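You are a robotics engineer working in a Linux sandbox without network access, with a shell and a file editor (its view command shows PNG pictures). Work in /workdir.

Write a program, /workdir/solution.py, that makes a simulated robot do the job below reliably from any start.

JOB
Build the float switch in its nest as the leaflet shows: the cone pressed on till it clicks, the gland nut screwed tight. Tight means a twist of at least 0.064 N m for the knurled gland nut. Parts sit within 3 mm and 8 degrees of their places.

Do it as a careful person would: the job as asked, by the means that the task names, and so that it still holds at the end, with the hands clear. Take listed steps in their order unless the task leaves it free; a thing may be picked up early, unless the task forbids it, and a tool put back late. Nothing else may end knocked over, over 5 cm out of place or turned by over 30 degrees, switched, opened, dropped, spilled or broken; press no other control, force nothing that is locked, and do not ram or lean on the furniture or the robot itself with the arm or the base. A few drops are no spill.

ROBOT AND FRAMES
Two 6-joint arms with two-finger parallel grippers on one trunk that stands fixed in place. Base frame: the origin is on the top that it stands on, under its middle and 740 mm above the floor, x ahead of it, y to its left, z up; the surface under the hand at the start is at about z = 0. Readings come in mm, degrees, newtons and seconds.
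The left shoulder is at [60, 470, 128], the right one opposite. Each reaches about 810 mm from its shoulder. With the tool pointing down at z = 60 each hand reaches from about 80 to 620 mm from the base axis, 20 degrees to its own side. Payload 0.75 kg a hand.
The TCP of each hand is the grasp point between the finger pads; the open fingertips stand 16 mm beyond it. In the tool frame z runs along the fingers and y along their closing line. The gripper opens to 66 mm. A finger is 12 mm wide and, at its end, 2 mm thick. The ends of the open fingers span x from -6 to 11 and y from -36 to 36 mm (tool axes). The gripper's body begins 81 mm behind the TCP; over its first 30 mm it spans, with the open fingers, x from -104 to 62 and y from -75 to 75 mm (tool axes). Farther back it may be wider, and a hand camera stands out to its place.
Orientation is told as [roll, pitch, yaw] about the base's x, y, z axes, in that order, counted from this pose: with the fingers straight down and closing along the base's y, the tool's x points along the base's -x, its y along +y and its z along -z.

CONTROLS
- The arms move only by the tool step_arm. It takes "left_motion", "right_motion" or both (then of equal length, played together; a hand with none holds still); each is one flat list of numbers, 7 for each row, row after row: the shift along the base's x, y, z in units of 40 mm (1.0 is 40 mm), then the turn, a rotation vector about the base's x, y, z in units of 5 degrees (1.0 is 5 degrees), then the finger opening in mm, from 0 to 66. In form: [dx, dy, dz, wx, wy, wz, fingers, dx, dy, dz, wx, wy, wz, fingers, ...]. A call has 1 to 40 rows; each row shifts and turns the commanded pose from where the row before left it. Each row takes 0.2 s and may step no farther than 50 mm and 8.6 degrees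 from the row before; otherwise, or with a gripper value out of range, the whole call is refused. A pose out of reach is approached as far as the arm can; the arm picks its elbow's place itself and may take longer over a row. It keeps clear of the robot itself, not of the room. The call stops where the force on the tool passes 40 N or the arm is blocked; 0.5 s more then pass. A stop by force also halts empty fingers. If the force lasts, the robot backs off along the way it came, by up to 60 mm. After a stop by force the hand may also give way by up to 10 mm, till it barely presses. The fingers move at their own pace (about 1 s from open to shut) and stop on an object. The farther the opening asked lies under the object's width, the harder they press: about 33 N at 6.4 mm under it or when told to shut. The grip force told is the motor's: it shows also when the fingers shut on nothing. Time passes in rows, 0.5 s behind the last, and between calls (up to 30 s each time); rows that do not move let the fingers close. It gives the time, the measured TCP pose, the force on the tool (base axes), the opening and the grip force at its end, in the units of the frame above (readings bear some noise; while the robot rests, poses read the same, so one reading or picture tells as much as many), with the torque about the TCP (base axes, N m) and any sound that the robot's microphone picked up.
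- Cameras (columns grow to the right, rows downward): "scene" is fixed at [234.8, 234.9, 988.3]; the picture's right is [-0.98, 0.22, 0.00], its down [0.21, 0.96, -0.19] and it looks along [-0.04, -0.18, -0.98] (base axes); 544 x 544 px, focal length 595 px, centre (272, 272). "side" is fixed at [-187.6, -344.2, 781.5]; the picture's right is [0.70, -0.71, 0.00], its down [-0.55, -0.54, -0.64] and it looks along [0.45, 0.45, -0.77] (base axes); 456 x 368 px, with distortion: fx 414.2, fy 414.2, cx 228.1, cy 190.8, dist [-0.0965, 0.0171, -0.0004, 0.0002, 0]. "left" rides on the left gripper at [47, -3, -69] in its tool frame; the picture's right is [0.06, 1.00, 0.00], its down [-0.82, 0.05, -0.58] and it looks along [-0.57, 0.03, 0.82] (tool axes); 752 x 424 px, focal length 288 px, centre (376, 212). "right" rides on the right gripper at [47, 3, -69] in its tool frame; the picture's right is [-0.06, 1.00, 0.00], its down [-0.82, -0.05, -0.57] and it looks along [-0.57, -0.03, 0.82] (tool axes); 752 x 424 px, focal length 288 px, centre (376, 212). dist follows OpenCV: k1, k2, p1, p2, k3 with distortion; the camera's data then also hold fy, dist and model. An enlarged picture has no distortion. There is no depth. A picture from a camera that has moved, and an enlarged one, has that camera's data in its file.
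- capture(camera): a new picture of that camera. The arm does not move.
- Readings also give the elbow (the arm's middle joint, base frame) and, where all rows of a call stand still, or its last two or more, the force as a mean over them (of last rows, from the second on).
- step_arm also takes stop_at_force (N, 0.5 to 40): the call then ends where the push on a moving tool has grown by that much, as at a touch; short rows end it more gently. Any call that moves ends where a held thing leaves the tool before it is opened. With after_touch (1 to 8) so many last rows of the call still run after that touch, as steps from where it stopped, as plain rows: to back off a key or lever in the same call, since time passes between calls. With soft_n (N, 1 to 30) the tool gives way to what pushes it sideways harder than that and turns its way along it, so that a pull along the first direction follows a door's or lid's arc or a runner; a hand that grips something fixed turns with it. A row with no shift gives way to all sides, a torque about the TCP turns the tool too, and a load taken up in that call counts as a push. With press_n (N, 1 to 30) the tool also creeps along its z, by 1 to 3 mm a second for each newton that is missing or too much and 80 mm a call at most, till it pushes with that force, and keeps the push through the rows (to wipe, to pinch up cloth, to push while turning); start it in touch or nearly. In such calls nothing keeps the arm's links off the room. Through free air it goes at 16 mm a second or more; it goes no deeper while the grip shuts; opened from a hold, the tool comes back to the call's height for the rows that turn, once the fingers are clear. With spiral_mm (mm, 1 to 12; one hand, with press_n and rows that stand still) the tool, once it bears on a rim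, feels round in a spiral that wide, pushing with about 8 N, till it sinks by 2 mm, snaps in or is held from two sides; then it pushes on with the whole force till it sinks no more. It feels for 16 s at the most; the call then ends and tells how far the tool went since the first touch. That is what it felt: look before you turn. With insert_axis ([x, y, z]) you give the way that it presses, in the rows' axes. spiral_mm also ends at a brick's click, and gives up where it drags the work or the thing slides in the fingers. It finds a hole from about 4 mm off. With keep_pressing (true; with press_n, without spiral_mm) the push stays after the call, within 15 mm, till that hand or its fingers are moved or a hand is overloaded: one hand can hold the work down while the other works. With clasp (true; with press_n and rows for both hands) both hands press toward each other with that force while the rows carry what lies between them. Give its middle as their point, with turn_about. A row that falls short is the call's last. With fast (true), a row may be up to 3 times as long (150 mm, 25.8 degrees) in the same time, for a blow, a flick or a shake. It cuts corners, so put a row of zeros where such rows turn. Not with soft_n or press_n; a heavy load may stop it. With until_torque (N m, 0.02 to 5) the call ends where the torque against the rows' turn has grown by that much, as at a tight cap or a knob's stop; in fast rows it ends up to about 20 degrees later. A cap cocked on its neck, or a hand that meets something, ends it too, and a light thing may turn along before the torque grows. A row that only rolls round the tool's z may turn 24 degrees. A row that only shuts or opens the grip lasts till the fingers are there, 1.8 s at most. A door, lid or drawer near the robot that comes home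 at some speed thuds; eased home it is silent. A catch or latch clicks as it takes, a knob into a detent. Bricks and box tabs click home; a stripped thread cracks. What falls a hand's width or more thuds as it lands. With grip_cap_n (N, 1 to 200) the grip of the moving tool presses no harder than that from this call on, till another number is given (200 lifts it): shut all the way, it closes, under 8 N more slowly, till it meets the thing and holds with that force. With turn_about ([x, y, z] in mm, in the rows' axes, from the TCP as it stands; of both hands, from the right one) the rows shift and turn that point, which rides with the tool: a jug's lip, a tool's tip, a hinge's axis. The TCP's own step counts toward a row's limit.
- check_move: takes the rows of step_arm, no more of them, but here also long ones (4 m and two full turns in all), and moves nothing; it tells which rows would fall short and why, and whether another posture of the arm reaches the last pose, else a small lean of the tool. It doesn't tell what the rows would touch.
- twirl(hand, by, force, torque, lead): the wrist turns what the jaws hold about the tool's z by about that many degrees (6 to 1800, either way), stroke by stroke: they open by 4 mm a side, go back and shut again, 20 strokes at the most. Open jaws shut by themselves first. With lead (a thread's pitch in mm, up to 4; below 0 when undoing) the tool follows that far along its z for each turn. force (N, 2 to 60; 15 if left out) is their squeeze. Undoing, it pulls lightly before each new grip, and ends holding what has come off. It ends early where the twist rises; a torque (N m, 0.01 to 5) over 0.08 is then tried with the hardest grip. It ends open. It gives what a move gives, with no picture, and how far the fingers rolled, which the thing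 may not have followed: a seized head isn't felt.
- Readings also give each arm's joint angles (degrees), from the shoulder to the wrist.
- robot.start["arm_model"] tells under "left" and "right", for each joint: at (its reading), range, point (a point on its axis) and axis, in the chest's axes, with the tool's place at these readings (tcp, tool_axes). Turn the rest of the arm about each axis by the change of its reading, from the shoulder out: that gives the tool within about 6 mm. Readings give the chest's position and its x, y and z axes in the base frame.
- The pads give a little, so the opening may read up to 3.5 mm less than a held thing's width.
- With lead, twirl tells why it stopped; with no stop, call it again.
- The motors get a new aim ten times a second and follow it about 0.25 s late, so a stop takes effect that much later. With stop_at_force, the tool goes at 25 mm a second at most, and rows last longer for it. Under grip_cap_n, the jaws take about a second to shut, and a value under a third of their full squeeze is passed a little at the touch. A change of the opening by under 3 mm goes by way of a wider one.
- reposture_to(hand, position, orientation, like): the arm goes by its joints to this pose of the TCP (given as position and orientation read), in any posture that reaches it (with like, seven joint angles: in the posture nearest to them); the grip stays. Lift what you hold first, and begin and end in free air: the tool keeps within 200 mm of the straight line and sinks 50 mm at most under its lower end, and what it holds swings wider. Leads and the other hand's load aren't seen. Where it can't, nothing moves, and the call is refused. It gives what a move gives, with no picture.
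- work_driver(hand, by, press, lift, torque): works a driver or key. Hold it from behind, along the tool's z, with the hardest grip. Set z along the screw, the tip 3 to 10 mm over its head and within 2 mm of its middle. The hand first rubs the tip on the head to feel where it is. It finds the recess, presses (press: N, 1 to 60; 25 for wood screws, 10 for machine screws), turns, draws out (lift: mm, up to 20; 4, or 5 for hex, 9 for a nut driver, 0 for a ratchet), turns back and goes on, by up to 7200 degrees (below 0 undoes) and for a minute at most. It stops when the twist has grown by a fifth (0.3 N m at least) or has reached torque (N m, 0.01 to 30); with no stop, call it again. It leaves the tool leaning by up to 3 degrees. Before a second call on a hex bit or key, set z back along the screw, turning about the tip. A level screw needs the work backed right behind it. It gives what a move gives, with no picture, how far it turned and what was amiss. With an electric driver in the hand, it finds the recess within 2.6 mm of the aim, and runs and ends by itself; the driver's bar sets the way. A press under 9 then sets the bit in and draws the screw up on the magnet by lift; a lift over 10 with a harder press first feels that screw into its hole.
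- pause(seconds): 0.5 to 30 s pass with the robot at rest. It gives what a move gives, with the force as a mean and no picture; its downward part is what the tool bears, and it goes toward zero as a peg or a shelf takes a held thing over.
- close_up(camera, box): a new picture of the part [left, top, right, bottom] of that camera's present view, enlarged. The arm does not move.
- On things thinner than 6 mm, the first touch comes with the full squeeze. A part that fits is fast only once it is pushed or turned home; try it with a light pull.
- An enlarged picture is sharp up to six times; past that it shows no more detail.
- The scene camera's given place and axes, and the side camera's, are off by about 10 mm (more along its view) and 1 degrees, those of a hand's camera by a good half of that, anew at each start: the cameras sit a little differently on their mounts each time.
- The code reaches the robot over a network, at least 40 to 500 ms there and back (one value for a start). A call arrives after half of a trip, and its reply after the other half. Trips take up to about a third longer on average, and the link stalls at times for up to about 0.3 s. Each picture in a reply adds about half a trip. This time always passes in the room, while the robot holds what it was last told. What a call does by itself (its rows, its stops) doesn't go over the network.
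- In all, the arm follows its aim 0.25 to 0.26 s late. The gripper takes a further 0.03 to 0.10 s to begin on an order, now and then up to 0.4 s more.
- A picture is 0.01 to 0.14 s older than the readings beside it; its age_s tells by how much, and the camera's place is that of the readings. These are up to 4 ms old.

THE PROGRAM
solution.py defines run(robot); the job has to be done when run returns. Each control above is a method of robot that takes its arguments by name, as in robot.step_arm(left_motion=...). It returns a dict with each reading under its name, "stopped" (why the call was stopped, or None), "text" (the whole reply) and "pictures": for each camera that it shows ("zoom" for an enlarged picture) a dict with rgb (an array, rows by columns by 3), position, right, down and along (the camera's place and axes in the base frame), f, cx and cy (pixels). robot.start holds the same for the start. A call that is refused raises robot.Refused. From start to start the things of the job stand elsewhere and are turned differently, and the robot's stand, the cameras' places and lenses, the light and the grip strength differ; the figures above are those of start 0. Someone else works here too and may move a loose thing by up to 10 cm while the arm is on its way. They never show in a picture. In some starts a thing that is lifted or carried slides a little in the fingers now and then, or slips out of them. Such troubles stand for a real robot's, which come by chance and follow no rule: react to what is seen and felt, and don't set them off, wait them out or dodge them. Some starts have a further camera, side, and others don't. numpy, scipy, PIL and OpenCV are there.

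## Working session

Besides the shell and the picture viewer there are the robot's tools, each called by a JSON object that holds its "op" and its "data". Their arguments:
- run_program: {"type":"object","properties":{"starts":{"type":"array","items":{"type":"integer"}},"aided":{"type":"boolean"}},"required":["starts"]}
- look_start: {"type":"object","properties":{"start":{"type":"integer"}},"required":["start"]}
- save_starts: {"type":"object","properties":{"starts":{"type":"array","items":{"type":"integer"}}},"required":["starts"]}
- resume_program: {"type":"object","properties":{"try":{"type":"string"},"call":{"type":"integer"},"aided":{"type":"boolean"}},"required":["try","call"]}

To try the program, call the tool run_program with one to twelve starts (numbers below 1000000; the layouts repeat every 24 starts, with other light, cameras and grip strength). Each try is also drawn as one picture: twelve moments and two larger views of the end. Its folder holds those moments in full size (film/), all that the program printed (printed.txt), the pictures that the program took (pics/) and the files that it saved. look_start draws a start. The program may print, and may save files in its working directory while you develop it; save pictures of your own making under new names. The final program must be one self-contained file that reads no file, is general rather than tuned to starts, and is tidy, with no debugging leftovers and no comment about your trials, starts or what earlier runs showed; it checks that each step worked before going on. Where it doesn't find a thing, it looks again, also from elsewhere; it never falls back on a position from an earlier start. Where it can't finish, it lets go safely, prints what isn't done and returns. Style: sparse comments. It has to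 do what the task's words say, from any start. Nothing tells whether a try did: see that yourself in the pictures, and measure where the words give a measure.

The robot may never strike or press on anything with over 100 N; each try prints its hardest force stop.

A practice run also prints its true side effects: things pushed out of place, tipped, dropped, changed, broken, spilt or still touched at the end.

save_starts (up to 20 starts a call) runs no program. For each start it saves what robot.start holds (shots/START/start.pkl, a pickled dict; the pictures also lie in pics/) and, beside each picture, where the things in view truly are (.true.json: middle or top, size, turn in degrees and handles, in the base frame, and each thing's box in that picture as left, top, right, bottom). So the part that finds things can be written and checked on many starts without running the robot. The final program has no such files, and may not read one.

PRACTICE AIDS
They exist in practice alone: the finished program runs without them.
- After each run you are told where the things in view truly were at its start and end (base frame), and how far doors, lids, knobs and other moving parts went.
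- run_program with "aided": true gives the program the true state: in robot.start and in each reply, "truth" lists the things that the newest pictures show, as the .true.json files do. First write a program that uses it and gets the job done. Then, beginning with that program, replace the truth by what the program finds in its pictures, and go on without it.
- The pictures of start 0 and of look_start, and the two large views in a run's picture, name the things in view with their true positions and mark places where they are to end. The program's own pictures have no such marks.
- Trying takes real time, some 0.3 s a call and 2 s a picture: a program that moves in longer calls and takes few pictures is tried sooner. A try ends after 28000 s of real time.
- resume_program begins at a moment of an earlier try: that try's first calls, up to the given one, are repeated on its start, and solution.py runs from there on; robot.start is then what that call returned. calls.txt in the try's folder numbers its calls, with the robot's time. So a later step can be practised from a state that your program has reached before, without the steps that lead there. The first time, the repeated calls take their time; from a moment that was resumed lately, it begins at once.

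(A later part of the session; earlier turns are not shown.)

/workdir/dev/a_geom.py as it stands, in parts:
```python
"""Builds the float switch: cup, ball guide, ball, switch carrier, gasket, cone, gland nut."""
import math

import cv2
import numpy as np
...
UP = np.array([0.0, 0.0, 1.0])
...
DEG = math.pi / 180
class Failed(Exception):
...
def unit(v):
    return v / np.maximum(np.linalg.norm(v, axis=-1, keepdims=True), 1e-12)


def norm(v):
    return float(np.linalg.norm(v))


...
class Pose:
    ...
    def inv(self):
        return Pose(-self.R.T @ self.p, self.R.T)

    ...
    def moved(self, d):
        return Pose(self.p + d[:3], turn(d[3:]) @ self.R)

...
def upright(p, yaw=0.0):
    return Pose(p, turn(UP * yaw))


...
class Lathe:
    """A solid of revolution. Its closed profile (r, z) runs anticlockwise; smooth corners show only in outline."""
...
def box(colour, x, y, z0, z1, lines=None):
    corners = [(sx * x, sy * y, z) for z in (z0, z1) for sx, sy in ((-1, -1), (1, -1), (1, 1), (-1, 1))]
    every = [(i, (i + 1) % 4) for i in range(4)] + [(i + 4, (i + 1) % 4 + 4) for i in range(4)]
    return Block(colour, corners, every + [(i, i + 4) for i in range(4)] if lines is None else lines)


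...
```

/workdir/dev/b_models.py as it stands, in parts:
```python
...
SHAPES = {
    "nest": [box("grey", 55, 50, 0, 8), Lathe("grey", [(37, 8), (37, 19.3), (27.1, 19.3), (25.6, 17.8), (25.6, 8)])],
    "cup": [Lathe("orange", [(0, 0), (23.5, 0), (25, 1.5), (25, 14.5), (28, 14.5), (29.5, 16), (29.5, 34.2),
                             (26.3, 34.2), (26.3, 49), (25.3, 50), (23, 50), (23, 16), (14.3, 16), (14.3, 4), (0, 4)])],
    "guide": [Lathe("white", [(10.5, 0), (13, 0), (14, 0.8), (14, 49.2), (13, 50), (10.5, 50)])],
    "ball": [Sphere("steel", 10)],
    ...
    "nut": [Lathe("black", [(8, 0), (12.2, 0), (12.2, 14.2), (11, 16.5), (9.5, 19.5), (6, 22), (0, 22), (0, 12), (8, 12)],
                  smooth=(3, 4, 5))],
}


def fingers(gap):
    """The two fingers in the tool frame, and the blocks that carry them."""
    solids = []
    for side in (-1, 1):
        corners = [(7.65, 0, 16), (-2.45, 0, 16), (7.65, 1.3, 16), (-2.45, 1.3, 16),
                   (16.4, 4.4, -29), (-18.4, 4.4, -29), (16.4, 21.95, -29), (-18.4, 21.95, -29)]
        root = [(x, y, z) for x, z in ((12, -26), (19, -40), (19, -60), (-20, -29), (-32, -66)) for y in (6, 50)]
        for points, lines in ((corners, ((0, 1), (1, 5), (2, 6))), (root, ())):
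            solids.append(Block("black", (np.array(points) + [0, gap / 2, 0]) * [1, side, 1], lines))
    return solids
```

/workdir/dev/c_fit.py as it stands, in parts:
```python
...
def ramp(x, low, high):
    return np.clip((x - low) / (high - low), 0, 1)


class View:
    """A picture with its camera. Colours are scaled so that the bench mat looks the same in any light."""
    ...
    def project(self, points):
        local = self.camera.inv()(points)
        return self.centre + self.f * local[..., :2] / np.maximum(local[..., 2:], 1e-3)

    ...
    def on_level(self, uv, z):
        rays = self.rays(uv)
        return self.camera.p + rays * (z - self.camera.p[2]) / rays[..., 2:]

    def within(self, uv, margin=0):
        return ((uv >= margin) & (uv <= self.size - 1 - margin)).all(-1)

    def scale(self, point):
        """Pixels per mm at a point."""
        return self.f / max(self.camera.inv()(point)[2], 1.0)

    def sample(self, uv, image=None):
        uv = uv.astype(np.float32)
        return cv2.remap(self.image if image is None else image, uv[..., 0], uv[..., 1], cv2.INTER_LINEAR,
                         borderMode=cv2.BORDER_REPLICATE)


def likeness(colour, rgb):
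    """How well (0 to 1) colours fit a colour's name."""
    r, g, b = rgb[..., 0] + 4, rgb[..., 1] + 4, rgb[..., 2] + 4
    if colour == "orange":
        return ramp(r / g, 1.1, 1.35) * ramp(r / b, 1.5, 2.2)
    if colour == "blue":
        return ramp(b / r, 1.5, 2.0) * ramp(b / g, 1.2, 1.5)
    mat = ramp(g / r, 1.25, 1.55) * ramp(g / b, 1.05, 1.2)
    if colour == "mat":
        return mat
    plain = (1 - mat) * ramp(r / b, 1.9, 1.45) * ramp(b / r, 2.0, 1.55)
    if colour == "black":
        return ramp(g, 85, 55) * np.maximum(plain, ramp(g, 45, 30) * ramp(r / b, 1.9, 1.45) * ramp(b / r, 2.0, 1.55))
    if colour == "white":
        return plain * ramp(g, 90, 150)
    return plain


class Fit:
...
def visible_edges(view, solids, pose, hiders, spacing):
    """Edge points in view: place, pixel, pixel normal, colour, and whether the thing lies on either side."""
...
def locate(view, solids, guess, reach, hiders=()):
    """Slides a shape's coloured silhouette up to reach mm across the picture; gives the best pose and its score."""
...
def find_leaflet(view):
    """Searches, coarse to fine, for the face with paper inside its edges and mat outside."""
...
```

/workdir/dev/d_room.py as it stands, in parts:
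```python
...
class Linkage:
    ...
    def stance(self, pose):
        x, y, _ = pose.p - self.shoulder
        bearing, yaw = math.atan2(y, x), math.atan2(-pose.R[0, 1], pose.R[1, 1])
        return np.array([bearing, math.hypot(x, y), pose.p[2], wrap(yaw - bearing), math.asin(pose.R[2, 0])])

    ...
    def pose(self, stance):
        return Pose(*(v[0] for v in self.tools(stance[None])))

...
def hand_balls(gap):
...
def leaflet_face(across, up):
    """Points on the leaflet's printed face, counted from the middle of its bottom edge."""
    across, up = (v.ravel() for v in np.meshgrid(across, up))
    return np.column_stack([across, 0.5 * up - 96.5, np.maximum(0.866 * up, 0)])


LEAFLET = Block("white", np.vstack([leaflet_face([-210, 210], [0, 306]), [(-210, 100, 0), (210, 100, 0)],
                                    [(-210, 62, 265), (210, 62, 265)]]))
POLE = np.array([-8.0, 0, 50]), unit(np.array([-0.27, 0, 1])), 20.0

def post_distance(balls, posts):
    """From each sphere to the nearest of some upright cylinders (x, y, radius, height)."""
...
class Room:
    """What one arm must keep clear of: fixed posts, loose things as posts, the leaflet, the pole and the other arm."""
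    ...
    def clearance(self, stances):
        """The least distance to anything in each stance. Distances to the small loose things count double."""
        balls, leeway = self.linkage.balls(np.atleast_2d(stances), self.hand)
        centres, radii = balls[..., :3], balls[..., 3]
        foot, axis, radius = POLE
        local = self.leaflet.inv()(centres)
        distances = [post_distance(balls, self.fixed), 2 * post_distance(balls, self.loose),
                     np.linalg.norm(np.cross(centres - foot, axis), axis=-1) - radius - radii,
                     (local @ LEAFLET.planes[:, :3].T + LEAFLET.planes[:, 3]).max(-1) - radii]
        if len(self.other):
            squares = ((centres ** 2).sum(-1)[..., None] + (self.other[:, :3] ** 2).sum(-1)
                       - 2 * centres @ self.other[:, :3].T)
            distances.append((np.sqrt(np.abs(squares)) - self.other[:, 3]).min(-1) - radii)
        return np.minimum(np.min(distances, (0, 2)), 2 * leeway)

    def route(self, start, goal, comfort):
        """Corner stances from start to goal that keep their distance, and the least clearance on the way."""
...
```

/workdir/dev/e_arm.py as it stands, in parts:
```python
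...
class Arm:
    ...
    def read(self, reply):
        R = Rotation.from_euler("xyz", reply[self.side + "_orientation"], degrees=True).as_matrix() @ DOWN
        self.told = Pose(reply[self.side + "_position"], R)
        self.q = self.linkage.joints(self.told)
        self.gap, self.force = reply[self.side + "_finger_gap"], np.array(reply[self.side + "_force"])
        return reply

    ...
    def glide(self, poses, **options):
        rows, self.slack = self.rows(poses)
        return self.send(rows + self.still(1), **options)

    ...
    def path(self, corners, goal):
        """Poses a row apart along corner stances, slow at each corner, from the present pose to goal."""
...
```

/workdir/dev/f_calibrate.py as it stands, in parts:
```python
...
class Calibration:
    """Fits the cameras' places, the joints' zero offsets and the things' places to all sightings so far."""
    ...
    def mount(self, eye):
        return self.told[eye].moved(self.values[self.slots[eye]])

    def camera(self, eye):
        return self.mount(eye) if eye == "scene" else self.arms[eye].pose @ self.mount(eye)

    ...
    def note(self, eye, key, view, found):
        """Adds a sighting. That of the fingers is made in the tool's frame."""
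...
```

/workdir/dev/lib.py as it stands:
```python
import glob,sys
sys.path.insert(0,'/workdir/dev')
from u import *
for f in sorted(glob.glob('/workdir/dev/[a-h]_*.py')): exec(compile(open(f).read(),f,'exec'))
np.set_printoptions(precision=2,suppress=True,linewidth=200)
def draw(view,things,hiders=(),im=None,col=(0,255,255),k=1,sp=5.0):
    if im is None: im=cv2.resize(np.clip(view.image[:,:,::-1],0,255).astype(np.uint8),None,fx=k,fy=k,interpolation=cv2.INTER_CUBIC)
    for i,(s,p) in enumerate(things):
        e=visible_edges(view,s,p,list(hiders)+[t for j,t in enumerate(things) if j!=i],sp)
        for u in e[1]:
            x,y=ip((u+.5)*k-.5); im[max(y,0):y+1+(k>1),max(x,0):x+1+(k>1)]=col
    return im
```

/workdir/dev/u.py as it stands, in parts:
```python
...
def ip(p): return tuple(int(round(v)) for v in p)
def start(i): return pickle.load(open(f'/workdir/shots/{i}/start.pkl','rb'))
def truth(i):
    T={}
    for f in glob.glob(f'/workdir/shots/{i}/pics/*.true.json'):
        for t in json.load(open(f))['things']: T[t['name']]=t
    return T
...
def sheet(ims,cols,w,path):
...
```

```bash
cd /workdir; python3 - <<'E'
s=open('dev/d_room.py').read()
s=s.replace("""        distances = [post_distance(balls, self.fixed), 2 * post_distance(balls, self.loose),
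                     np.linalg.norm""","""        hand = balls[:, -len(self.hand):]
        distances = [post_distance(hand, self.fixed), 2 * post_distance(hand, self.loose),
                     np.linalg.norm""").replace("return np.minimum(np.min(distances, (0, 2)), 2 * leeway)","return np.minimum(np.hstack(distances).min(1), 2 * leeway)")
open('dev/d_room.py','w').write(s)
s=open('dev/c_fit.py').read()
s+='''def blobs(view, colour, level, inner, outer, blind):
    """Spots on the bench, best first, where a disc or ring of a colour lies with mat around it."""
    cell = 2.5 if outer < 40 else 5.0
    grid = np.stack(np.meshgrid(np.arange(-450, 750, cell), np.arange(-750, 750, cell), [level]), -1)[:, :, 0]
    uv = view.project(grid)
    blur = max(0.4 * cell * view.scale(view.on_level(view.centre, 0)), 0.3)
    rgb = view.sample(uv, cv2.GaussianBlur(view.image, (0, 0), blur))
    seen = (view.within(uv) & (view.sample(uv, blind) == 0)).astype(np.float32)
    like, mat = likeness(colour, rgb), likeness("mat", rgb)
    size = math.ceil((1.3 * outer + 14) / cell)
    r = cell * np.hypot(*np.mgrid[-size:size + 1, -size:size + 1])

    def mean(image, mask):
        mask = mask.astype(np.float32) / mask.sum()
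        return cv2.filter2D(image * seen, -1, mask) / np.maximum(cv2.filter2D(seen, -1, mask), 0.6)

    score = mean(like, (r >= inner) & (r <= outer)) * (0.2 + 0.8 * mean(mat, (r > 1.3 * outer + 5) & (r <= size * cell)))
    if inner:
        score *= mean(mat, r < inner - 6)
    peaks = (score == ndimage.maximum_filter(score, int(outer / cell) * 2 + 3)) & (score > 0.12)
    order = np.argsort(-score[peaks])
    return list(zip(grid[peaks][order] * [1, 1, 0], score[peaks][order]))


'''
open('dev/c_fit.py','w').write(s)
E
cat > dev/t15.py <<'E'
exec(open('/workdir/dev/lib.py').read())
import time
class R: pass
NAMES={'float cup':'cup','ball guide':'guide','steel ball':'ball','microswitch carrier':'carrier','float gasket':'gasket','float cone':'cone','knurled gland nut':'nut','ball rest':'rest'}
B={'nest':('grey',8,0,52),'cup':('orange',28,0,29),'cone':('orange',25,0,29),'guide':('white',35,0,13),'ball':('steel',12,0,7),'carrier':('blue',8,0,19),'gasket':('black',4,26,31),'nut':('black',10,0,11),'rest':('orange',10,0,20)}
for i in range(24):
    r=R(); r.start=st=start(i); arms=[Arm(r,s) for s in('left','right')]
    v=View(st['pictures']['scene']); leaf,_=find_leaflet(v); T={NAMES[k]:t['centre'] for k,t in truth(i).items() if k in NAMES}
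    blind=np.zeros(v.image.shape[:2],np.uint8)
    balls=np.vstack([a.linkage.balls(a.stance[None],hand_balls(66))[0][0] for a in arms]+[[(*(POLE[0]+POLE[1]*t),20) for t in range(0,700,15)],[(0,0,25,42)]]+[[(x,y,20,100),(x,y,110,70),(x-120,y,50,70)] for a in arms for x,y,_ in [a.linkage.shoulder]])
    for *c,rad in balls: cv2.circle(blind,ip(v.project(c)),int((rad+8)*v.scale(c)),1,-1)
    cv2.fillConvexPoly(blind,cv2.convexHull(v.project(leaf(LEAFLET.corners)).astype(np.int32)),1)
    line=f'{i:2d} '; t=time.time()
    for n,b in B.items():
        c=blobs(v,*b,blind)
        if n not in T: line+=f'{n}{c[0][0][:2]} {c[0][1]:.2f} {c[1][1] if len(c)>1 else 0:.2f} | ' if c and n=='nest' else ''; continue
        k=[j for j,(p,s) in enumerate(c) if norm(p[:2]-T[n][:2])<36]
        hid=blind[ip(np.clip(v.project(T[n]),0,543))[::-1]]
        line+=f'{n[:3]} '+(f'{k[0]}:{c[k[0]][1]:.2f}' if k else 'hid' if hid else 'MISS')+' '
    print(line,round(time.time()-t,1))
E
python3 dev/t15.py
```

```text
 0 nest[130. -60.] 0.90 0.58 | cup 1:0.90 con 0:1.00 gui 1:0.58 bal 1:0.91 car 0:0.64 gas 5:0.15 nut 0:0.87 res MISS  0.7
 1 nest[ 95. -15.] 0.97 0.59 | cup hid con 0:0.93 gui 1:0.53 bal 0:1.00 car 0:0.69 gas 1:0.26 nut 1:0.77 res hid  0.6
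 2 nest[190. 115.] 0.99 0.23 | cup 1:0.95 con 0:1.00 gui 0:0.64 bal 2:0.89 car 0:0.66 gas 2:0.21 nut 0:0.85 res MISS  0.6
 3 nest[180.  15.] 0.98 0.63 | cup 0:0.99 con hid gui MISS bal MISS car 0:0.71 gas hid nut 3:0.66 res MISS  0.6
 4 nest[105.  10.] 0.95 0.58 | cup 1:0.95 con 0:1.00 gui 0:0.70 bal 136:0.20 car 0:0.54 gas 7:0.13 nut 1:0.71 res MISS  0.7
 5 nest[145.  20.] 0.90 0.60 | cup 0:0.83 con 1:0.80 gui 0:0.70 bal 1:1.00 car 0:0.63 gas MISS nut 1:0.77 res MISS  0.7
 6 nest[ 95. -45.] 0.85 0.72 | cup hid con hid gui 0:0.72 bal hid car 0:0.63 gas 5:0.17 nut 0:0.84  0.6
 7 nest[ 120. -100.] 0.85 0.59 | cup 0:0.99 con 1:0.83 gui 0:0.74 bal 0:1.00 car 0:0.60 gas MISS nut 0:0.88 res MISS  0.7
 8 nest[115. -55.] 0.92 0.62 | cup 1:0.99 con 0:0.99 gui 0:0.74 bal 0:1.00 car 0:0.57 gas 2:0.23 nut 3:0.73 res MISS  0.6
 9 nest[195. 220.] 0.99 0.61 | cup 0:1.00 con 0:1.00 gui 0:0.85 bal 0:1.00 car 0:0.69 gas 0:0.34 nut 0:0.80 res MISS  0.6
10 nest[ 85. -85.] 0.96 0.76 | cup 0:1.00 con hid gui 0:0.75 bal 0:1.00 car 0:0.73 gas 0:0.58 nut 2:0.73 res MISS  0.6
11 nest[745. -70.] 0.62 0.61 | cup hid con 0:1.00 gui hid bal 0:1.00 car 0:0.68 gas 7:0.14 nut 0:0.85 res hid  0.6
12 nest[125. -80.] 0.86 0.59 | cup 1:0.88 con 0:1.00 gui 0:0.82 bal 0:1.00 car 0:0.70 gas hid nut 6:0.61 res MISS  0.6
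13 nest[90. 15.] 0.89 0.59 | cup 0:0.99 con 1:0.47 gui 1:0.56 bal 0:1.00 car 0:0.66 gas hid nut 3:0.69 res hid  0.7
14 nest[180. 185.] 0.95 0.57 | cup 0:0.98 con 1:0.96 gui 0:0.64 bal 0:1.00 car 0:0.65 gas 5:0.19 nut 4:0.69 res MISS  0.6
15 nest[165.  10.] 0.90 0.62 | cup 0:0.99 con hid gui 0:0.66 bal 0:1.00 car 0:0.56 gas 0:0.22 nut 0:0.72 res MISS  0.7
16 nest[105.  30.] 0.89 0.60 | cup 2:0.92 con 0:1.00 gui 1:0.72 bal 0:1.00 car 0:0.70 gas 0:0.49 nut 0:0.97 res MISS  0.6
17 nest[115. -95.] 0.88 0.59 | cup 1:0.90 con 0:0.99 gui 0:0.79 bal 8:0.78 car 0:0.66 gas hid nut 4:0.67 res hid  0.6
18 nest[100. -70.] 0.88 0.73 | cup MISS con MISS gui MISS bal 27:0.62 car MISS gas MISS nut MISS  0.7
19 nest[195. 195.] 0.87 0.58 | cup 1:0.74 con 0:0.81 gui 0:0.46 bal 0:1.00 car 0:0.71 gas 0:0.37 nut 2:0.77 res MISS  0.6
20 nest[195. 130.] 0.99 0.61 | cup 0:0.99 con 1:0.93 gui 2:0.66 bal 1:1.00 car 0:0.71 gas MISS nut 1:0.66 res MISS  0.6
21 nest[ 95. -35.] 0.97 0.56 | cup 1:0.99 con 0:1.00 gui 0:0.70 bal 1:1.00 car 0:0.60 gas MISS nut 4:0.64 res MISS  0.7
22 nest[ 90. -40.] 0.86 0.58 | cup 2:0.85 con 0:1.00 gui 0:0.71 bal 0:1.00 car 0:0.72 gas 0:0.32 nut hid  0.6
23 nest[135.  65.] 0.98 0.58 | cup 0:1.00 con 1:0.96 gui 0:0.79 bal 0:1.00 car 0:0.74 gas 1:0.21 nut 1:0.77 res MISS  0.6
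```

```bash
cd /workdir; cat > dev/t16.py <<'E'
exec(open('/workdir/dev/lib.py').read())
from scipy.optimize import least_squares
NAMES={'float cup':'cup','ball guide':'guide','steel ball':'ball','microswitch carrier':'carrier','float gasket':'gasket','float cone':'cone','knurled gland nut':'nut','ball rest':'rest'}
ims=[]
for i in (2,9,14,19,8,12,23,21):
    st=start(i); v=View(st['pictures']['scene']); TT={NAMES[k]:t for k,t in truth(i).items() if k in NAMES}
    P=[];U=[]
    for n in ('cup','cone','guide','carrier','nut','gasket'):
        g,s=locate(v,SHAPES[n],upright((*TT[n]['centre'][:2],0)),30); f=fit(v,SHAPES[n],g,[2,2,.1,.001,.001,.001])
        if s>.3: P.append([*TT[n]['centre'][:2],0]); U.append(v.project(f.pose.p))
    c0=v.camera
    def res(x):
        v.camera=c0.moved(x); return np.r_[(v.project(np.array(P))-U).ravel()/.4,x/[10,10,15,.017,.017,.017]]
    x=least_squares(res,np.zeros(6),loss='soft_l1',x_scale=[1,1,1,.002,.002,.002]).x; res(x)
    k=5; im=cv2.resize(np.clip(v.image[...,::-1]*1.2,0,255).astype(np.uint8),None,fx=k,fy=k,interpolation=cv2.INTER_CUBIC)
    ph=np.linspace(0,6.3,50)
    for r,z,col in ((48,0,(0,255,255)),(48,42,(0,0,255))):
        for u in v.project(np.c_[r*np.cos(ph),r*np.sin(ph),z+0*ph]): cv2.circle(im,ip((u+.5)*k-.5),1,col,-1)
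    for t in range(20,400,12):
        c=POLE[0]+POLE[1]*t; n=unit(np.cross(POLE[1],c-v.camera.p))
        for sg in(-1,1): cv2.circle(im,ip((v.project(c+sg*20*n)+.5)*k),1,(255,255,0),-1)
    m=(v.project((0,0,50))*k).astype(int); im=np.pad(im,((300,300),(300,300),(0,0))); ims.append(im[m[1]:m[1]+600,m[0]:m[0]+600])
    print(i,len(P),'rest rgb',v.sample(v.project(np.array([[np.array(TT['rest']['centre'])+[13,0,6]]]))),'mast',v.sample(v.project(np.array([[[44,0,40]]]))))
sheet(ims,4,390,'pics/a.png')
E
python3 dev/t16.py
```

```text
2 6 rest rgb [[[151.01 136.68  86.94]]] mast [[[ 91.96 104.03  96.33]]]
9 6 rest rgb [[[145.23 126.79  79.82]]] mast [[[82.6  92.7  86.69]]]
14 5 rest rgb [[[152.5  136.78  87.4 ]]] mast [[[80.31 89.04 83.27]]]
19 6 rest rgb [[[139.03 125.4   79.45]]] mast [[[ 93.06 105.41  97.32]]]
8 5 rest rgb [[[142.87 127.82  81.95]]] mast [[[ 90.93 101.97  94.19]]]
12 5 rest rgb [[[128.2  110.57  70.91]]] mast [[[ 92.1  102.76  92.91]]]
23 6 rest rgb [[[121.92 105.03  67.03]]] mast [[[88.77 99.01 90.41]]]
21 5 rest rgb [[[133.33 116.96  76.83]]] mast [[[84.34 94.93 86.74]]]
```

View /workdir/pics/a.png

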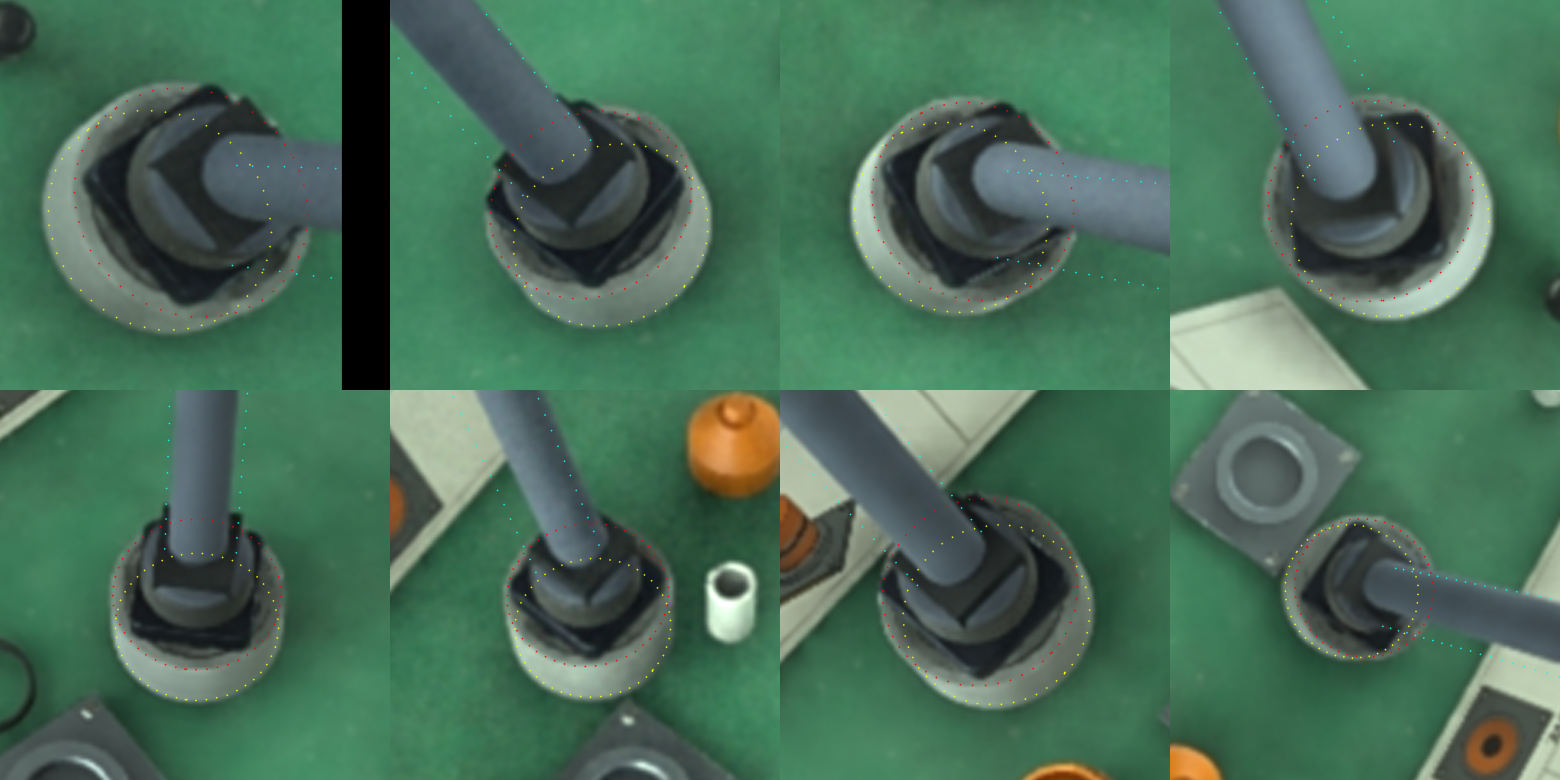

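```bash
cd /workdir; cat > dev/t17.py <<'E'
src=open('/workdir/dev/t16.py').read()
exec(src.split('ims=[]')[0])
V=[]
for i in range(24):
    if i==18: continue
    st=start(i); v=View(st['pictures']['scene']); TT={NAMES[k]:t for k,t in truth(i).items() if k in NAMES}
    P=[];U=[]
    for n in ('cup','cone','guide','carrier','nut','gasket'):
        g,s=locate(v,SHAPES[n],upright((*TT[n]['centre'][:2],0)),30); f=fit(v,SHAPES[n],g,[2,2,.1,.001,.001,.001])
        if s>.3: P.append([*TT[n]['centre'][:2],0]); U.append(v.project(f.pose.p))
    if len(P)<5: continue
    c0=v.camera
    def res(x):
        v.camera=c0.moved(x); return np.r_[(v.project(np.array(P))-U).ravel()/.4,x/[10,10,15,.017,.017,.017]]
    x=least_squares(res,np.zeros(6),loss='soft_l1',x_scale=[1,1,1,.002,.002,.002]).x; res(x); V.append(v)
for z in (110,150,200,260,330,400):
    best=[]
    for x0 in np.arange(-130,20,1.):
        for r in np.arange(14,24,.5):
            c=np.array([x0,0,z]); s=0
            for v in V:
                n=unit(np.cross(POLE[1],c-v.camera.p)); pts=c+np.outer([-r-1.5,-r+1.5,r-1.5,r+1.5],n)
                uv=v.project(pts); rgb=v.sample(uv[None])[0]
                if v.within(uv).all(): s+=min(40,norm(rgb[0]-rgb[1]))+min(40,norm(rgb[2]-rgb[3]))
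            best.append((s,x0,r))
    print(z,max(best))
E
python3 dev/t17.py
```

```text
110 (1778.9707584381104, np.float64(-4.0), np.float64(16.0))
150 (1153.8672041893005, np.float64(-19.0), np.float64(16.0))
200 (1406.7750034332275, np.float64(-34.0), np.float64(15.5))
260 (1403.8443212509155, np.float64(-54.0), np.float64(15.5))
330 (1228.4550275802612, np.float64(-78.0), np.float64(15.5))
400 (814.9277505874634, np.float64(-103.0), np.float64(14.5))
```

```bash
cd /workdir; python3 - <<'E'
s=open('dev/d_room.py').read()
s=s.replace("POLE = np.array([-8.0, 0, 50]), unit(np.array([-0.27, 0, 1])), 20.0","POLE = np.array([-4.0, 0, 110]), unit(np.array([-0.335, 0, 1])), 17.0")
open('dev/d_room.py','w').write(s)
s=open('dev/b_models.py').read()
s=s.replace('''                  smooth=(3, 4, 5))],
}
''','''                  smooth=(3, 4, 5))],
    "rest": [box("tan", 22, 22, 0, 12)],
    "mast": [Lathe("grey", [(0, 0), (49.5, 0), (49.5, 40), (44, 46), (0, 46)], smooth=(2, 3))],
}

# tips: the fingertips' height when they grip it; seat, mouth: its foot's height when home, and where it begins to enter
Part = namedtuple("Part", "title radius height tips width opening onto seat mouth")
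PARTS = {
    "cup": Part("float cup", 29.5, 50, 38, 52.6, 66, "nest", 8, 19.3),
    "guide": Part("ball guide", 14, 50, 42, 28, 42, "cup", 12, 24),
    "ball": Part("steel ball", 10, 20, 5, 20, 36, "guide", 12, 62),
    "carrier": Part("microswitch carrier", 19, 28, 4, 38, 52, "guide", 55, 62),
    "gasket": Part("gasket", 30, 8, 2, 60, 66, "cup", 42.2, 58),
    "cone": Part("cone", 30, 60, 51, 15.4, 30, "cup", 50, 58),
    "nut": Part("gland nut", 12.5, 22, 4, 24.4, 38, "cone", 100, 109.3),
}

# How things look from afar, in the order of the search: colour, level, inner and outer radius
BLOBS = {"nest": ("grey", 8, 0, 52), "cup": ("orange", 28, 0, 29), "cone": ("orange", 25, 0, 29),
         "carrier": ("blue", 8, 0, 19), "guide": ("white", 35, 0, 13), "rest": ("tan", 10, 0, 20),
         "nut": ("dark", 10, 0, 11), "gasket": ("dark", 4, 26.5, 30.5), "ball": ("steel", 12, 0, 7)}
''')
open('dev/b_models.py','w').write(s)
s=open('dev/a_geom.py').read()
s=s.replace("import math\n","import math\nfrom collections import namedtuple\n")
open('dev/a_geom.py','w').write(s)
s=open('dev/c_fit.py').read()
s=s.replace('''    mat = ramp(g / r, 1.25''','''    if colour == "tan":
        return ramp(r / b, 1.3, 1.55) * ramp(r / g, 1.35, 1.22) * ramp(r / g, 0.95, 1.05)
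    if colour == "dark":
        return ramp(g - r, 42, 15) * ramp(g, 105, 75) * ramp(b / r, 2.0, 1.6) * ramp(r / b, 1.9, 1.45)
    mat = ramp(g / r, 1.25''')
open('dev/c_fit.py','w').write(s)
E
cat > dev/g_bench.py <<'E'
# ---------------------------------------------------------------- the bench: looking at it and moving over it

def cube(middle, half):
    return middle + half * np.array([(x, y, z) for x in (-1, 1) for y in (-1, 1) for z in (-1, 1)], float)


class Bench:
    PARKINGS = (0, 35, -35, 60)

    def __init__(self, robot):
        self.robot = robot
        self.arms = {side: Arm(robot, side) for side in ("left", "right")}
        self.pictures = robot.start["pictures"]
        self.calibration = Calibration(self.arms.values(), self.pictures)
        self.gains, self.loose, self.built = {}, {}, {}
        self.fixed = [(0, 0, 50, 45), (0, 0, 45, 60), (0, 0, 35, 100)]
        for arm in self.arms.values():
            x, y, _ = arm.linkage.shoulder
            self.fixed += [(x, y, 108, 25), (x, y, 80, 170), (x - 120, y, 85, 85)]
        self.overview = self.pictures["scene"]
        self.leaflet = None

    # -- what stands where

    def place(self, name):
        if name in self.built:
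            return self.calibration.place("nest") @ self.built[name]
        return self.calibration.place(self.loose.get(name, name))

    def posts(self, without=()):
        posts = []
        for name in {*self.loose, *self.built} - {*without}:
            x, y, z = self.place(name).p
            sizes = {"nest": [(74, 10), (37, 20)], "rest": [(31, 14)]}.get(name) or [PARTS[name][1:3]]
            posts += [(x, y, radius, z + height) for radius, height in sizes]
        return posts

    def hand_balls(self, arm, gap=None, load=None):
        balls = hand_balls(arm.opening if gap is None else gap)
        name, hold = load or (arm.held, arm.hold)
        if name:
            part = PARTS[name]
            size = min(part.radius, part.height / 2 + 2, 15)
            ring = [(part.radius - size) * np.array([math.cos(a), math.sin(a)]) for a in np.arange(8) * math.pi / 4]
            centres = hold([(*xy, z) for xy in ring for z in (size - 2, part.height / 2)])
            balls = np.vstack([balls, np.column_stack([centres, np.full(len(centres), size)])])
        return balls

    def arm_balls(self, arm):
        return arm.linkage.balls(arm.stance[None], self.hand_balls(arm))[0][0]

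    def other(self, arm):
        return self.arms["left" if arm.side == "right" else "right"]

    def room(self, arm, gap=None, load=None, without=(), alone=False):
        other = np.zeros((0, 4)) if alone else self.arm_balls(self.other(arm))
        return Room(arm.linkage, self.hand_balls(arm, gap, load), self.fixed, self.posts(without), self.leaflet, other)

    # -- moving

    def travel(self, arm, goal, without=(), comfort=50):
        room = self.room(arm, without=without)
        start, end = arm.stance, arm.linkage.stance(goal)
        corners, clear = room.route(start, end, comfort)
        if clear < min(4, room.clearance([start, end]).min() - 3):
            raise Failed(f"there is no clear way for the {arm.side} arm")
        stopped = arm.glide(arm.path(corners, goal))["stopped"]
        if stopped:
            raise Failed(f"the {arm.side} arm was stopped on its way ({stopped})")

    def park(self, arm, inward=0):
        """Folds an arm up beside the bench, out of the cameras' and the other arm's way."""
        bearing = -math.copysign(DEG, arm.linkage.shoulder[1]) * inward
        stances = np.array([(bearing + b * DEG, radius, z, roll * DEG, 0) for b in (0, -15, 15, -30, 30)
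                            for radius, z in ((250, 280), (250, 340)) for roll in (0, -90, 90)])
        merit = np.minimum(self.room(arm, alone=True).clearance(stances), 70) - 0.5 * np.arange(len(stances))
        goal = arm.linkage.pose(stances[np.argmax(merit)])
        if norm(goal.p - arm.pose.p) > 30:
            self.travel(arm, goal, comfort=70)

    # -- looking

    def view_of(self, eye, picture):
        view = View(picture, self.calibration.camera(eye), self.gains.get(eye))
        self.gains[eye] = view.gain
        return view

    def view(self, eye, around=None):
        """A new picture; enlarged round some points, if they are given."""
        if around is not None:
            whole = self.view_of(eye, self.pictures[eye])
            uv = np.clip(whole.project(around), 0, whole.size)
            share = max(*np.ptp(uv, axis=0) / whole.size, 0.2 if eye == "scene" else 0.36)
        if around is None or share > 0.85:
            reply = self.robot.capture(camera=eye)
            picture = self.pictures[eye] = reply["pictures"][eye]
            self.gains.pop(eye, None)
        else:
            half = whole.size * share / 2
            middle = np.clip((uv.min(0) + uv.max(0)) / 2, half, whole.size - half)
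            reply = self.robot.close_up(camera=eye, box=[int(v) for v in (*middle - half, *middle + half)])
            picture = reply["pictures"]["zoom"]
        for arm in self.arms.values():
            arm.read(reply)
        return self.view_of(eye, picture)

    def hiders(self, eye, name, near):
        """The known things that may stand between a camera and the named thing."""
        things = [(SHAPES[n], self.place(n)) for n in {*self.loose, *self.built, "mast"} - {name, "rest"}
                  if norm(self.place(n).p - near) < 130]
        if eye in self.arms:
            arm = self.arms[eye]
            things.append((fingers(arm.gap), arm.pose))
            if arm.held and arm.held != name:
                things.append((SHAPES[arm.held], arm.pose @ arm.hold))
        return things

    def blind(self, eye, view):
        """Marks where a picture shows the robot or the leaflet."""
        mask = np.zeros(view.image.shape[:2], np.uint8)
        foot, axis, radius = POLE
        balls = [(*foot + axis * t, radius) for t in range(-60, 600, 12)]
        balls += [(x, y, z, 0.9 * r) for x, y, r, h in self.fixed for z in (h / 4, h * 0.6)]
        balls += [ball for arm in self.arms.values() if arm.side != eye for ball in self.arm_balls(arm) + [0, 0, 0, 12]]
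        for *centre, radius in balls:
            if view.camera.inv()(centre)[2] > radius:
                cv2.circle(mask, [int(v) for v in view.project(centre)], int(radius * view.scale(centre)), 1, -1)
        corners = [self.leaflet(leaflet_face(np.linspace(-214, 214, 12), np.linspace(-8, 310, 12)))]
        corners.append(self.leaflet(LEAFLET.corners))
        outlines = [np.vstack(corners)]
        if eye in self.arms:
            outlines += [self.arms[eye].pose(solid.corners) for solid in fingers(self.arms[eye].gap)]
        for points in outlines:
            points = points[view.camera.inv()(points)[:, 2] > 5]
            if len(points) > 2:
                cv2.fillConvexPoly(mask, cv2.convexHull(view.project(points).astype(np.int32)), 1)
        return mask

    def identify(self, eye, view, name, guess, doubt):
        """Fits a thing near a guess; gives nothing unless it shows clearly."""
        hiders = self.hiders(eye, name, guess.p)
        pose, score = locate(view, SHAPES[name], guess, min(2.5 * doubt[:2].max() + 6, 70), hiders)
        if score < 0.25:
            return None
        spread = np.r_[2 + doubt[2] / 2, 2 + doubt[2] / 2, doubt[2:] + [0.3, 0.003, 0.003, 0]]
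        yaws = [0]
        if name == "carrier" or name == "nest":
            spread[5] = max(spread[5], 0.03) if doubt[5] < 0.2 else 0.15
            yaws = [0] if doubt[5] < 0.2 else np.arange(0, math.pi, math.pi / 8)
        found = max((fit(view, SHAPES[name], pose.moved(np.r_[np.zeros(5), yaw]), spread, hiders, 80) for yaw in yaws),
                    key=lambda f: f.support)
        return found if found.support > 0.3 and found.count >= 20 else None

    def sight_fingers(self, arm, picture=None):
        if picture is None:
            view = self.view(arm.side, arm.pose(cube(np.array([2, 0, 0]), np.array([12, arm.gap / 2 + 8, 18]))))
        else:
            view = self.view_of(arm.side, picture)
        view.camera = self.calibration.mount(arm.side)
        slot = self.calibration.slots[arm.side]
        spread = np.sqrt(np.diag(self.calibration.covariance)[slot]) + np.array([0.5] * 3 + [0.002] * 3)
        found = fit(view, fingers(arm.gap), Pose(), spread, tries=200)
        if found.support > 0.45:
            self.calibration.note(arm.side, "fingers", view, found)
        return found.support > 0.45

    def sight_mast(self):
        doubt = self.calibration.doubt("scene", "mast")
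        view = self.view("scene", cube(UP * 20, 70 + 1.5 * doubt[0]))
        top = [([Lathe("black", [(0, 46), (44, 46), (36, 100), (0, 100)])], Pose())]
        guesses = [Pose((x, y, 0)) for x in np.arange(-2, 3) * doubt[0] for y in np.arange(-2, 3) * doubt[1]]
        found = max((fit(view, SHAPES["mast"], guess, [8, 8, 3, 0.01, 0.01, 0.01], [(s, guess) for s, _ in top])
                     for guess in guesses), key=lambda f: f.support)
        if found.support > 0.35:
            self.calibration.note("scene", "mast", view, found)

    def sight_leaflet(self):
        self.leaflet, score = find_leaflet(self.view_of("scene", self.overview))
        if score < 0.3:
            self.leaflet = Pose((0, 0, -1000))

    def search(self, eye, names):
        """Looks for things in one wide picture, and makes sure of each in an enlarged one."""
        view = self.view(eye)
        if eye == "scene":
            self.overview = self.pictures[eye]
        blind = self.blind(eye, view)
        for name in (n for n in BLOBS if n in names and n not in self.loose):
            taken = np.array(self.posts()).reshape(-1, 4)
            view.camera = self.calibration.camera(eye)
            spots = [(p, score) for p, score in blobs(view, *BLOBS[name], blind)
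                     if (np.hypot(*(taken[:, :2] - p[:2]).T) > np.minimum(taken[:, 2], 50)).all()]
            for spot, score in spots[:4]:
                close = self.view(eye, cube(spot + UP * BLOBS[name][1], 1.2 * BLOBS[name][3] + 20))
                doubt = np.array([3, 3, 3, 0.01, 0.01, 1.0])
                rivals = [name] + [n for n in ("cup", "cone") if name in ("cup", "cone") and n != name]
                fits = [(self.identify(eye, close, n, Pose(spot), doubt), n) for n in rivals]
                found, seen = max(fits, key=lambda f: f[0].support if f[0] else 0)
                if found and seen not in self.loose and seen not in self.built:
                    self.loose[seen] = seen if seen == "nest" else (seen, len(self.calibration.sightings))
                    self.calibration.note(eye, self.loose[seen], close, found)
                if name in self.loose:
                    break


E
cat > dev/z_debug.py <<'E'
import pickle, time, os
np.set_printoptions(precision=2, suppress=True, linewidth=200)
_fit, _locate, _n = fit, locate, [0]
def _name(solids): return next((k for k, v in SHAPES.items() if v is solids), 'fingers')
_last = {}
def _flush():
    if _last:
        view = _last['view']; im = np.clip(view.image[:, :, ::-1], 0, 255).astype(np.uint8).copy(); y = 14
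        for k, (solids, r, hiders, sc) in _last['fits'].items():
            for u in visible_edges(view, solids, r.pose, hiders, 6.0)[1]:
                x0, y0 = int(round(u[0])), int(round(u[1])); im[y0:y0 + 1, x0:x0 + 1] = (0, 255, 255) if r.support > .3 else (255, 0, 255)
            t = f"{k} sup {r.support:.2f} n {r.count} loc {sc:.2f}"
            cv2.putText(im, t, (4, y), 0, .55, (255, 255, 255), 1); y += 17
            print(f"   [{_last['n']}] {t} at {r.pose.p} tilt {r.pose.R[:2, 2] / DEG} yaw {r.pose.yaw / DEG:.0f}")
        cv2.putText(im, str(_last['n']), (im.shape[1] - 50, 20), 0, .7, (0, 255, 255), 2)
        cv2.imwrite(f"v{_last['n']:03d}.jpg", im, [1, 92]); _last.clear()
def _enter(view):
    if _last.get('view') is not view:
        _flush(); _n[0] += 1; _last.update(view=view, fits={}, n=_n[0], sc={})
def locate(view, solids, guess, reach, hiders=()):
    _enter(view); p, s = _locate(view, solids, guess, reach, hiders); k = _name(solids); _last['sc'][k] = s
    _last['fits'].setdefault(k, (solids, Fit(p), hiders, s)); return p, s
def fit(view, solids, guess, spread, hiders=(), tries=40):
    _enter(view); r = _fit(view, solids, guess, spread, hiders, tries); k = _name(solids)
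    if k not in _last['fits'] or r.support >= _last['fits'][k][1].support: _last['fits'][k] = (solids, r, hiders, _last['sc'].get(k, 0))
    return r
def log(*a): _flush(); print(*a)
_send = Arm.send
def send(self, rows, **o):
    _flush(); r = _send(self, rows, **o)
    extra = [l for l in r['text'].split('\n') if not l.startswith(('left_', 'right_', 'chest', 'clock'))]
    if r['stopped'] or extra: print('   >>', r['stopped'], extra)
    return r
Arm.send = send
E
cat > dev/e5.py <<'E'
def run(robot):
    b = Bench(robot); t=time.process_time()
    b.sight_mast(); b.sight_leaflet(); log('leaflet', b.leaflet.p, b.leaflet.yaw/DEG)
    for arm in b.arms.values(): b.sight_fingers(arm, b.pictures[arm.side])
    for arm in sorted(b.arms.values(), key=lambda a: -b.room(a).clearance(a.stance)[0]):
        b.park(arm); log('parked', arm.side, arm.pose.p)
    b.search('scene', BLOBS)
    log({n: b.place(n).p[:2] for n in b.loose}, 'missing', set(BLOBS)-set(b.loose), time.process_time()-t)
E
cat > dev/build.py <<'E'
import glob,sys
parts=sorted(glob.glob('/workdir/dev/[a-h]_*.py'))+['/workdir/dev/'+a for a in sys.argv[1:]]
open('/workdir/solution.py','w').write('\n\n\n'.join(open(p).read().strip('\n') for p in parts)+'\n')
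E
python3 dev/build.py z_debug.py e5.py; python3 -c "import solution"
```

```text
(no output)
```

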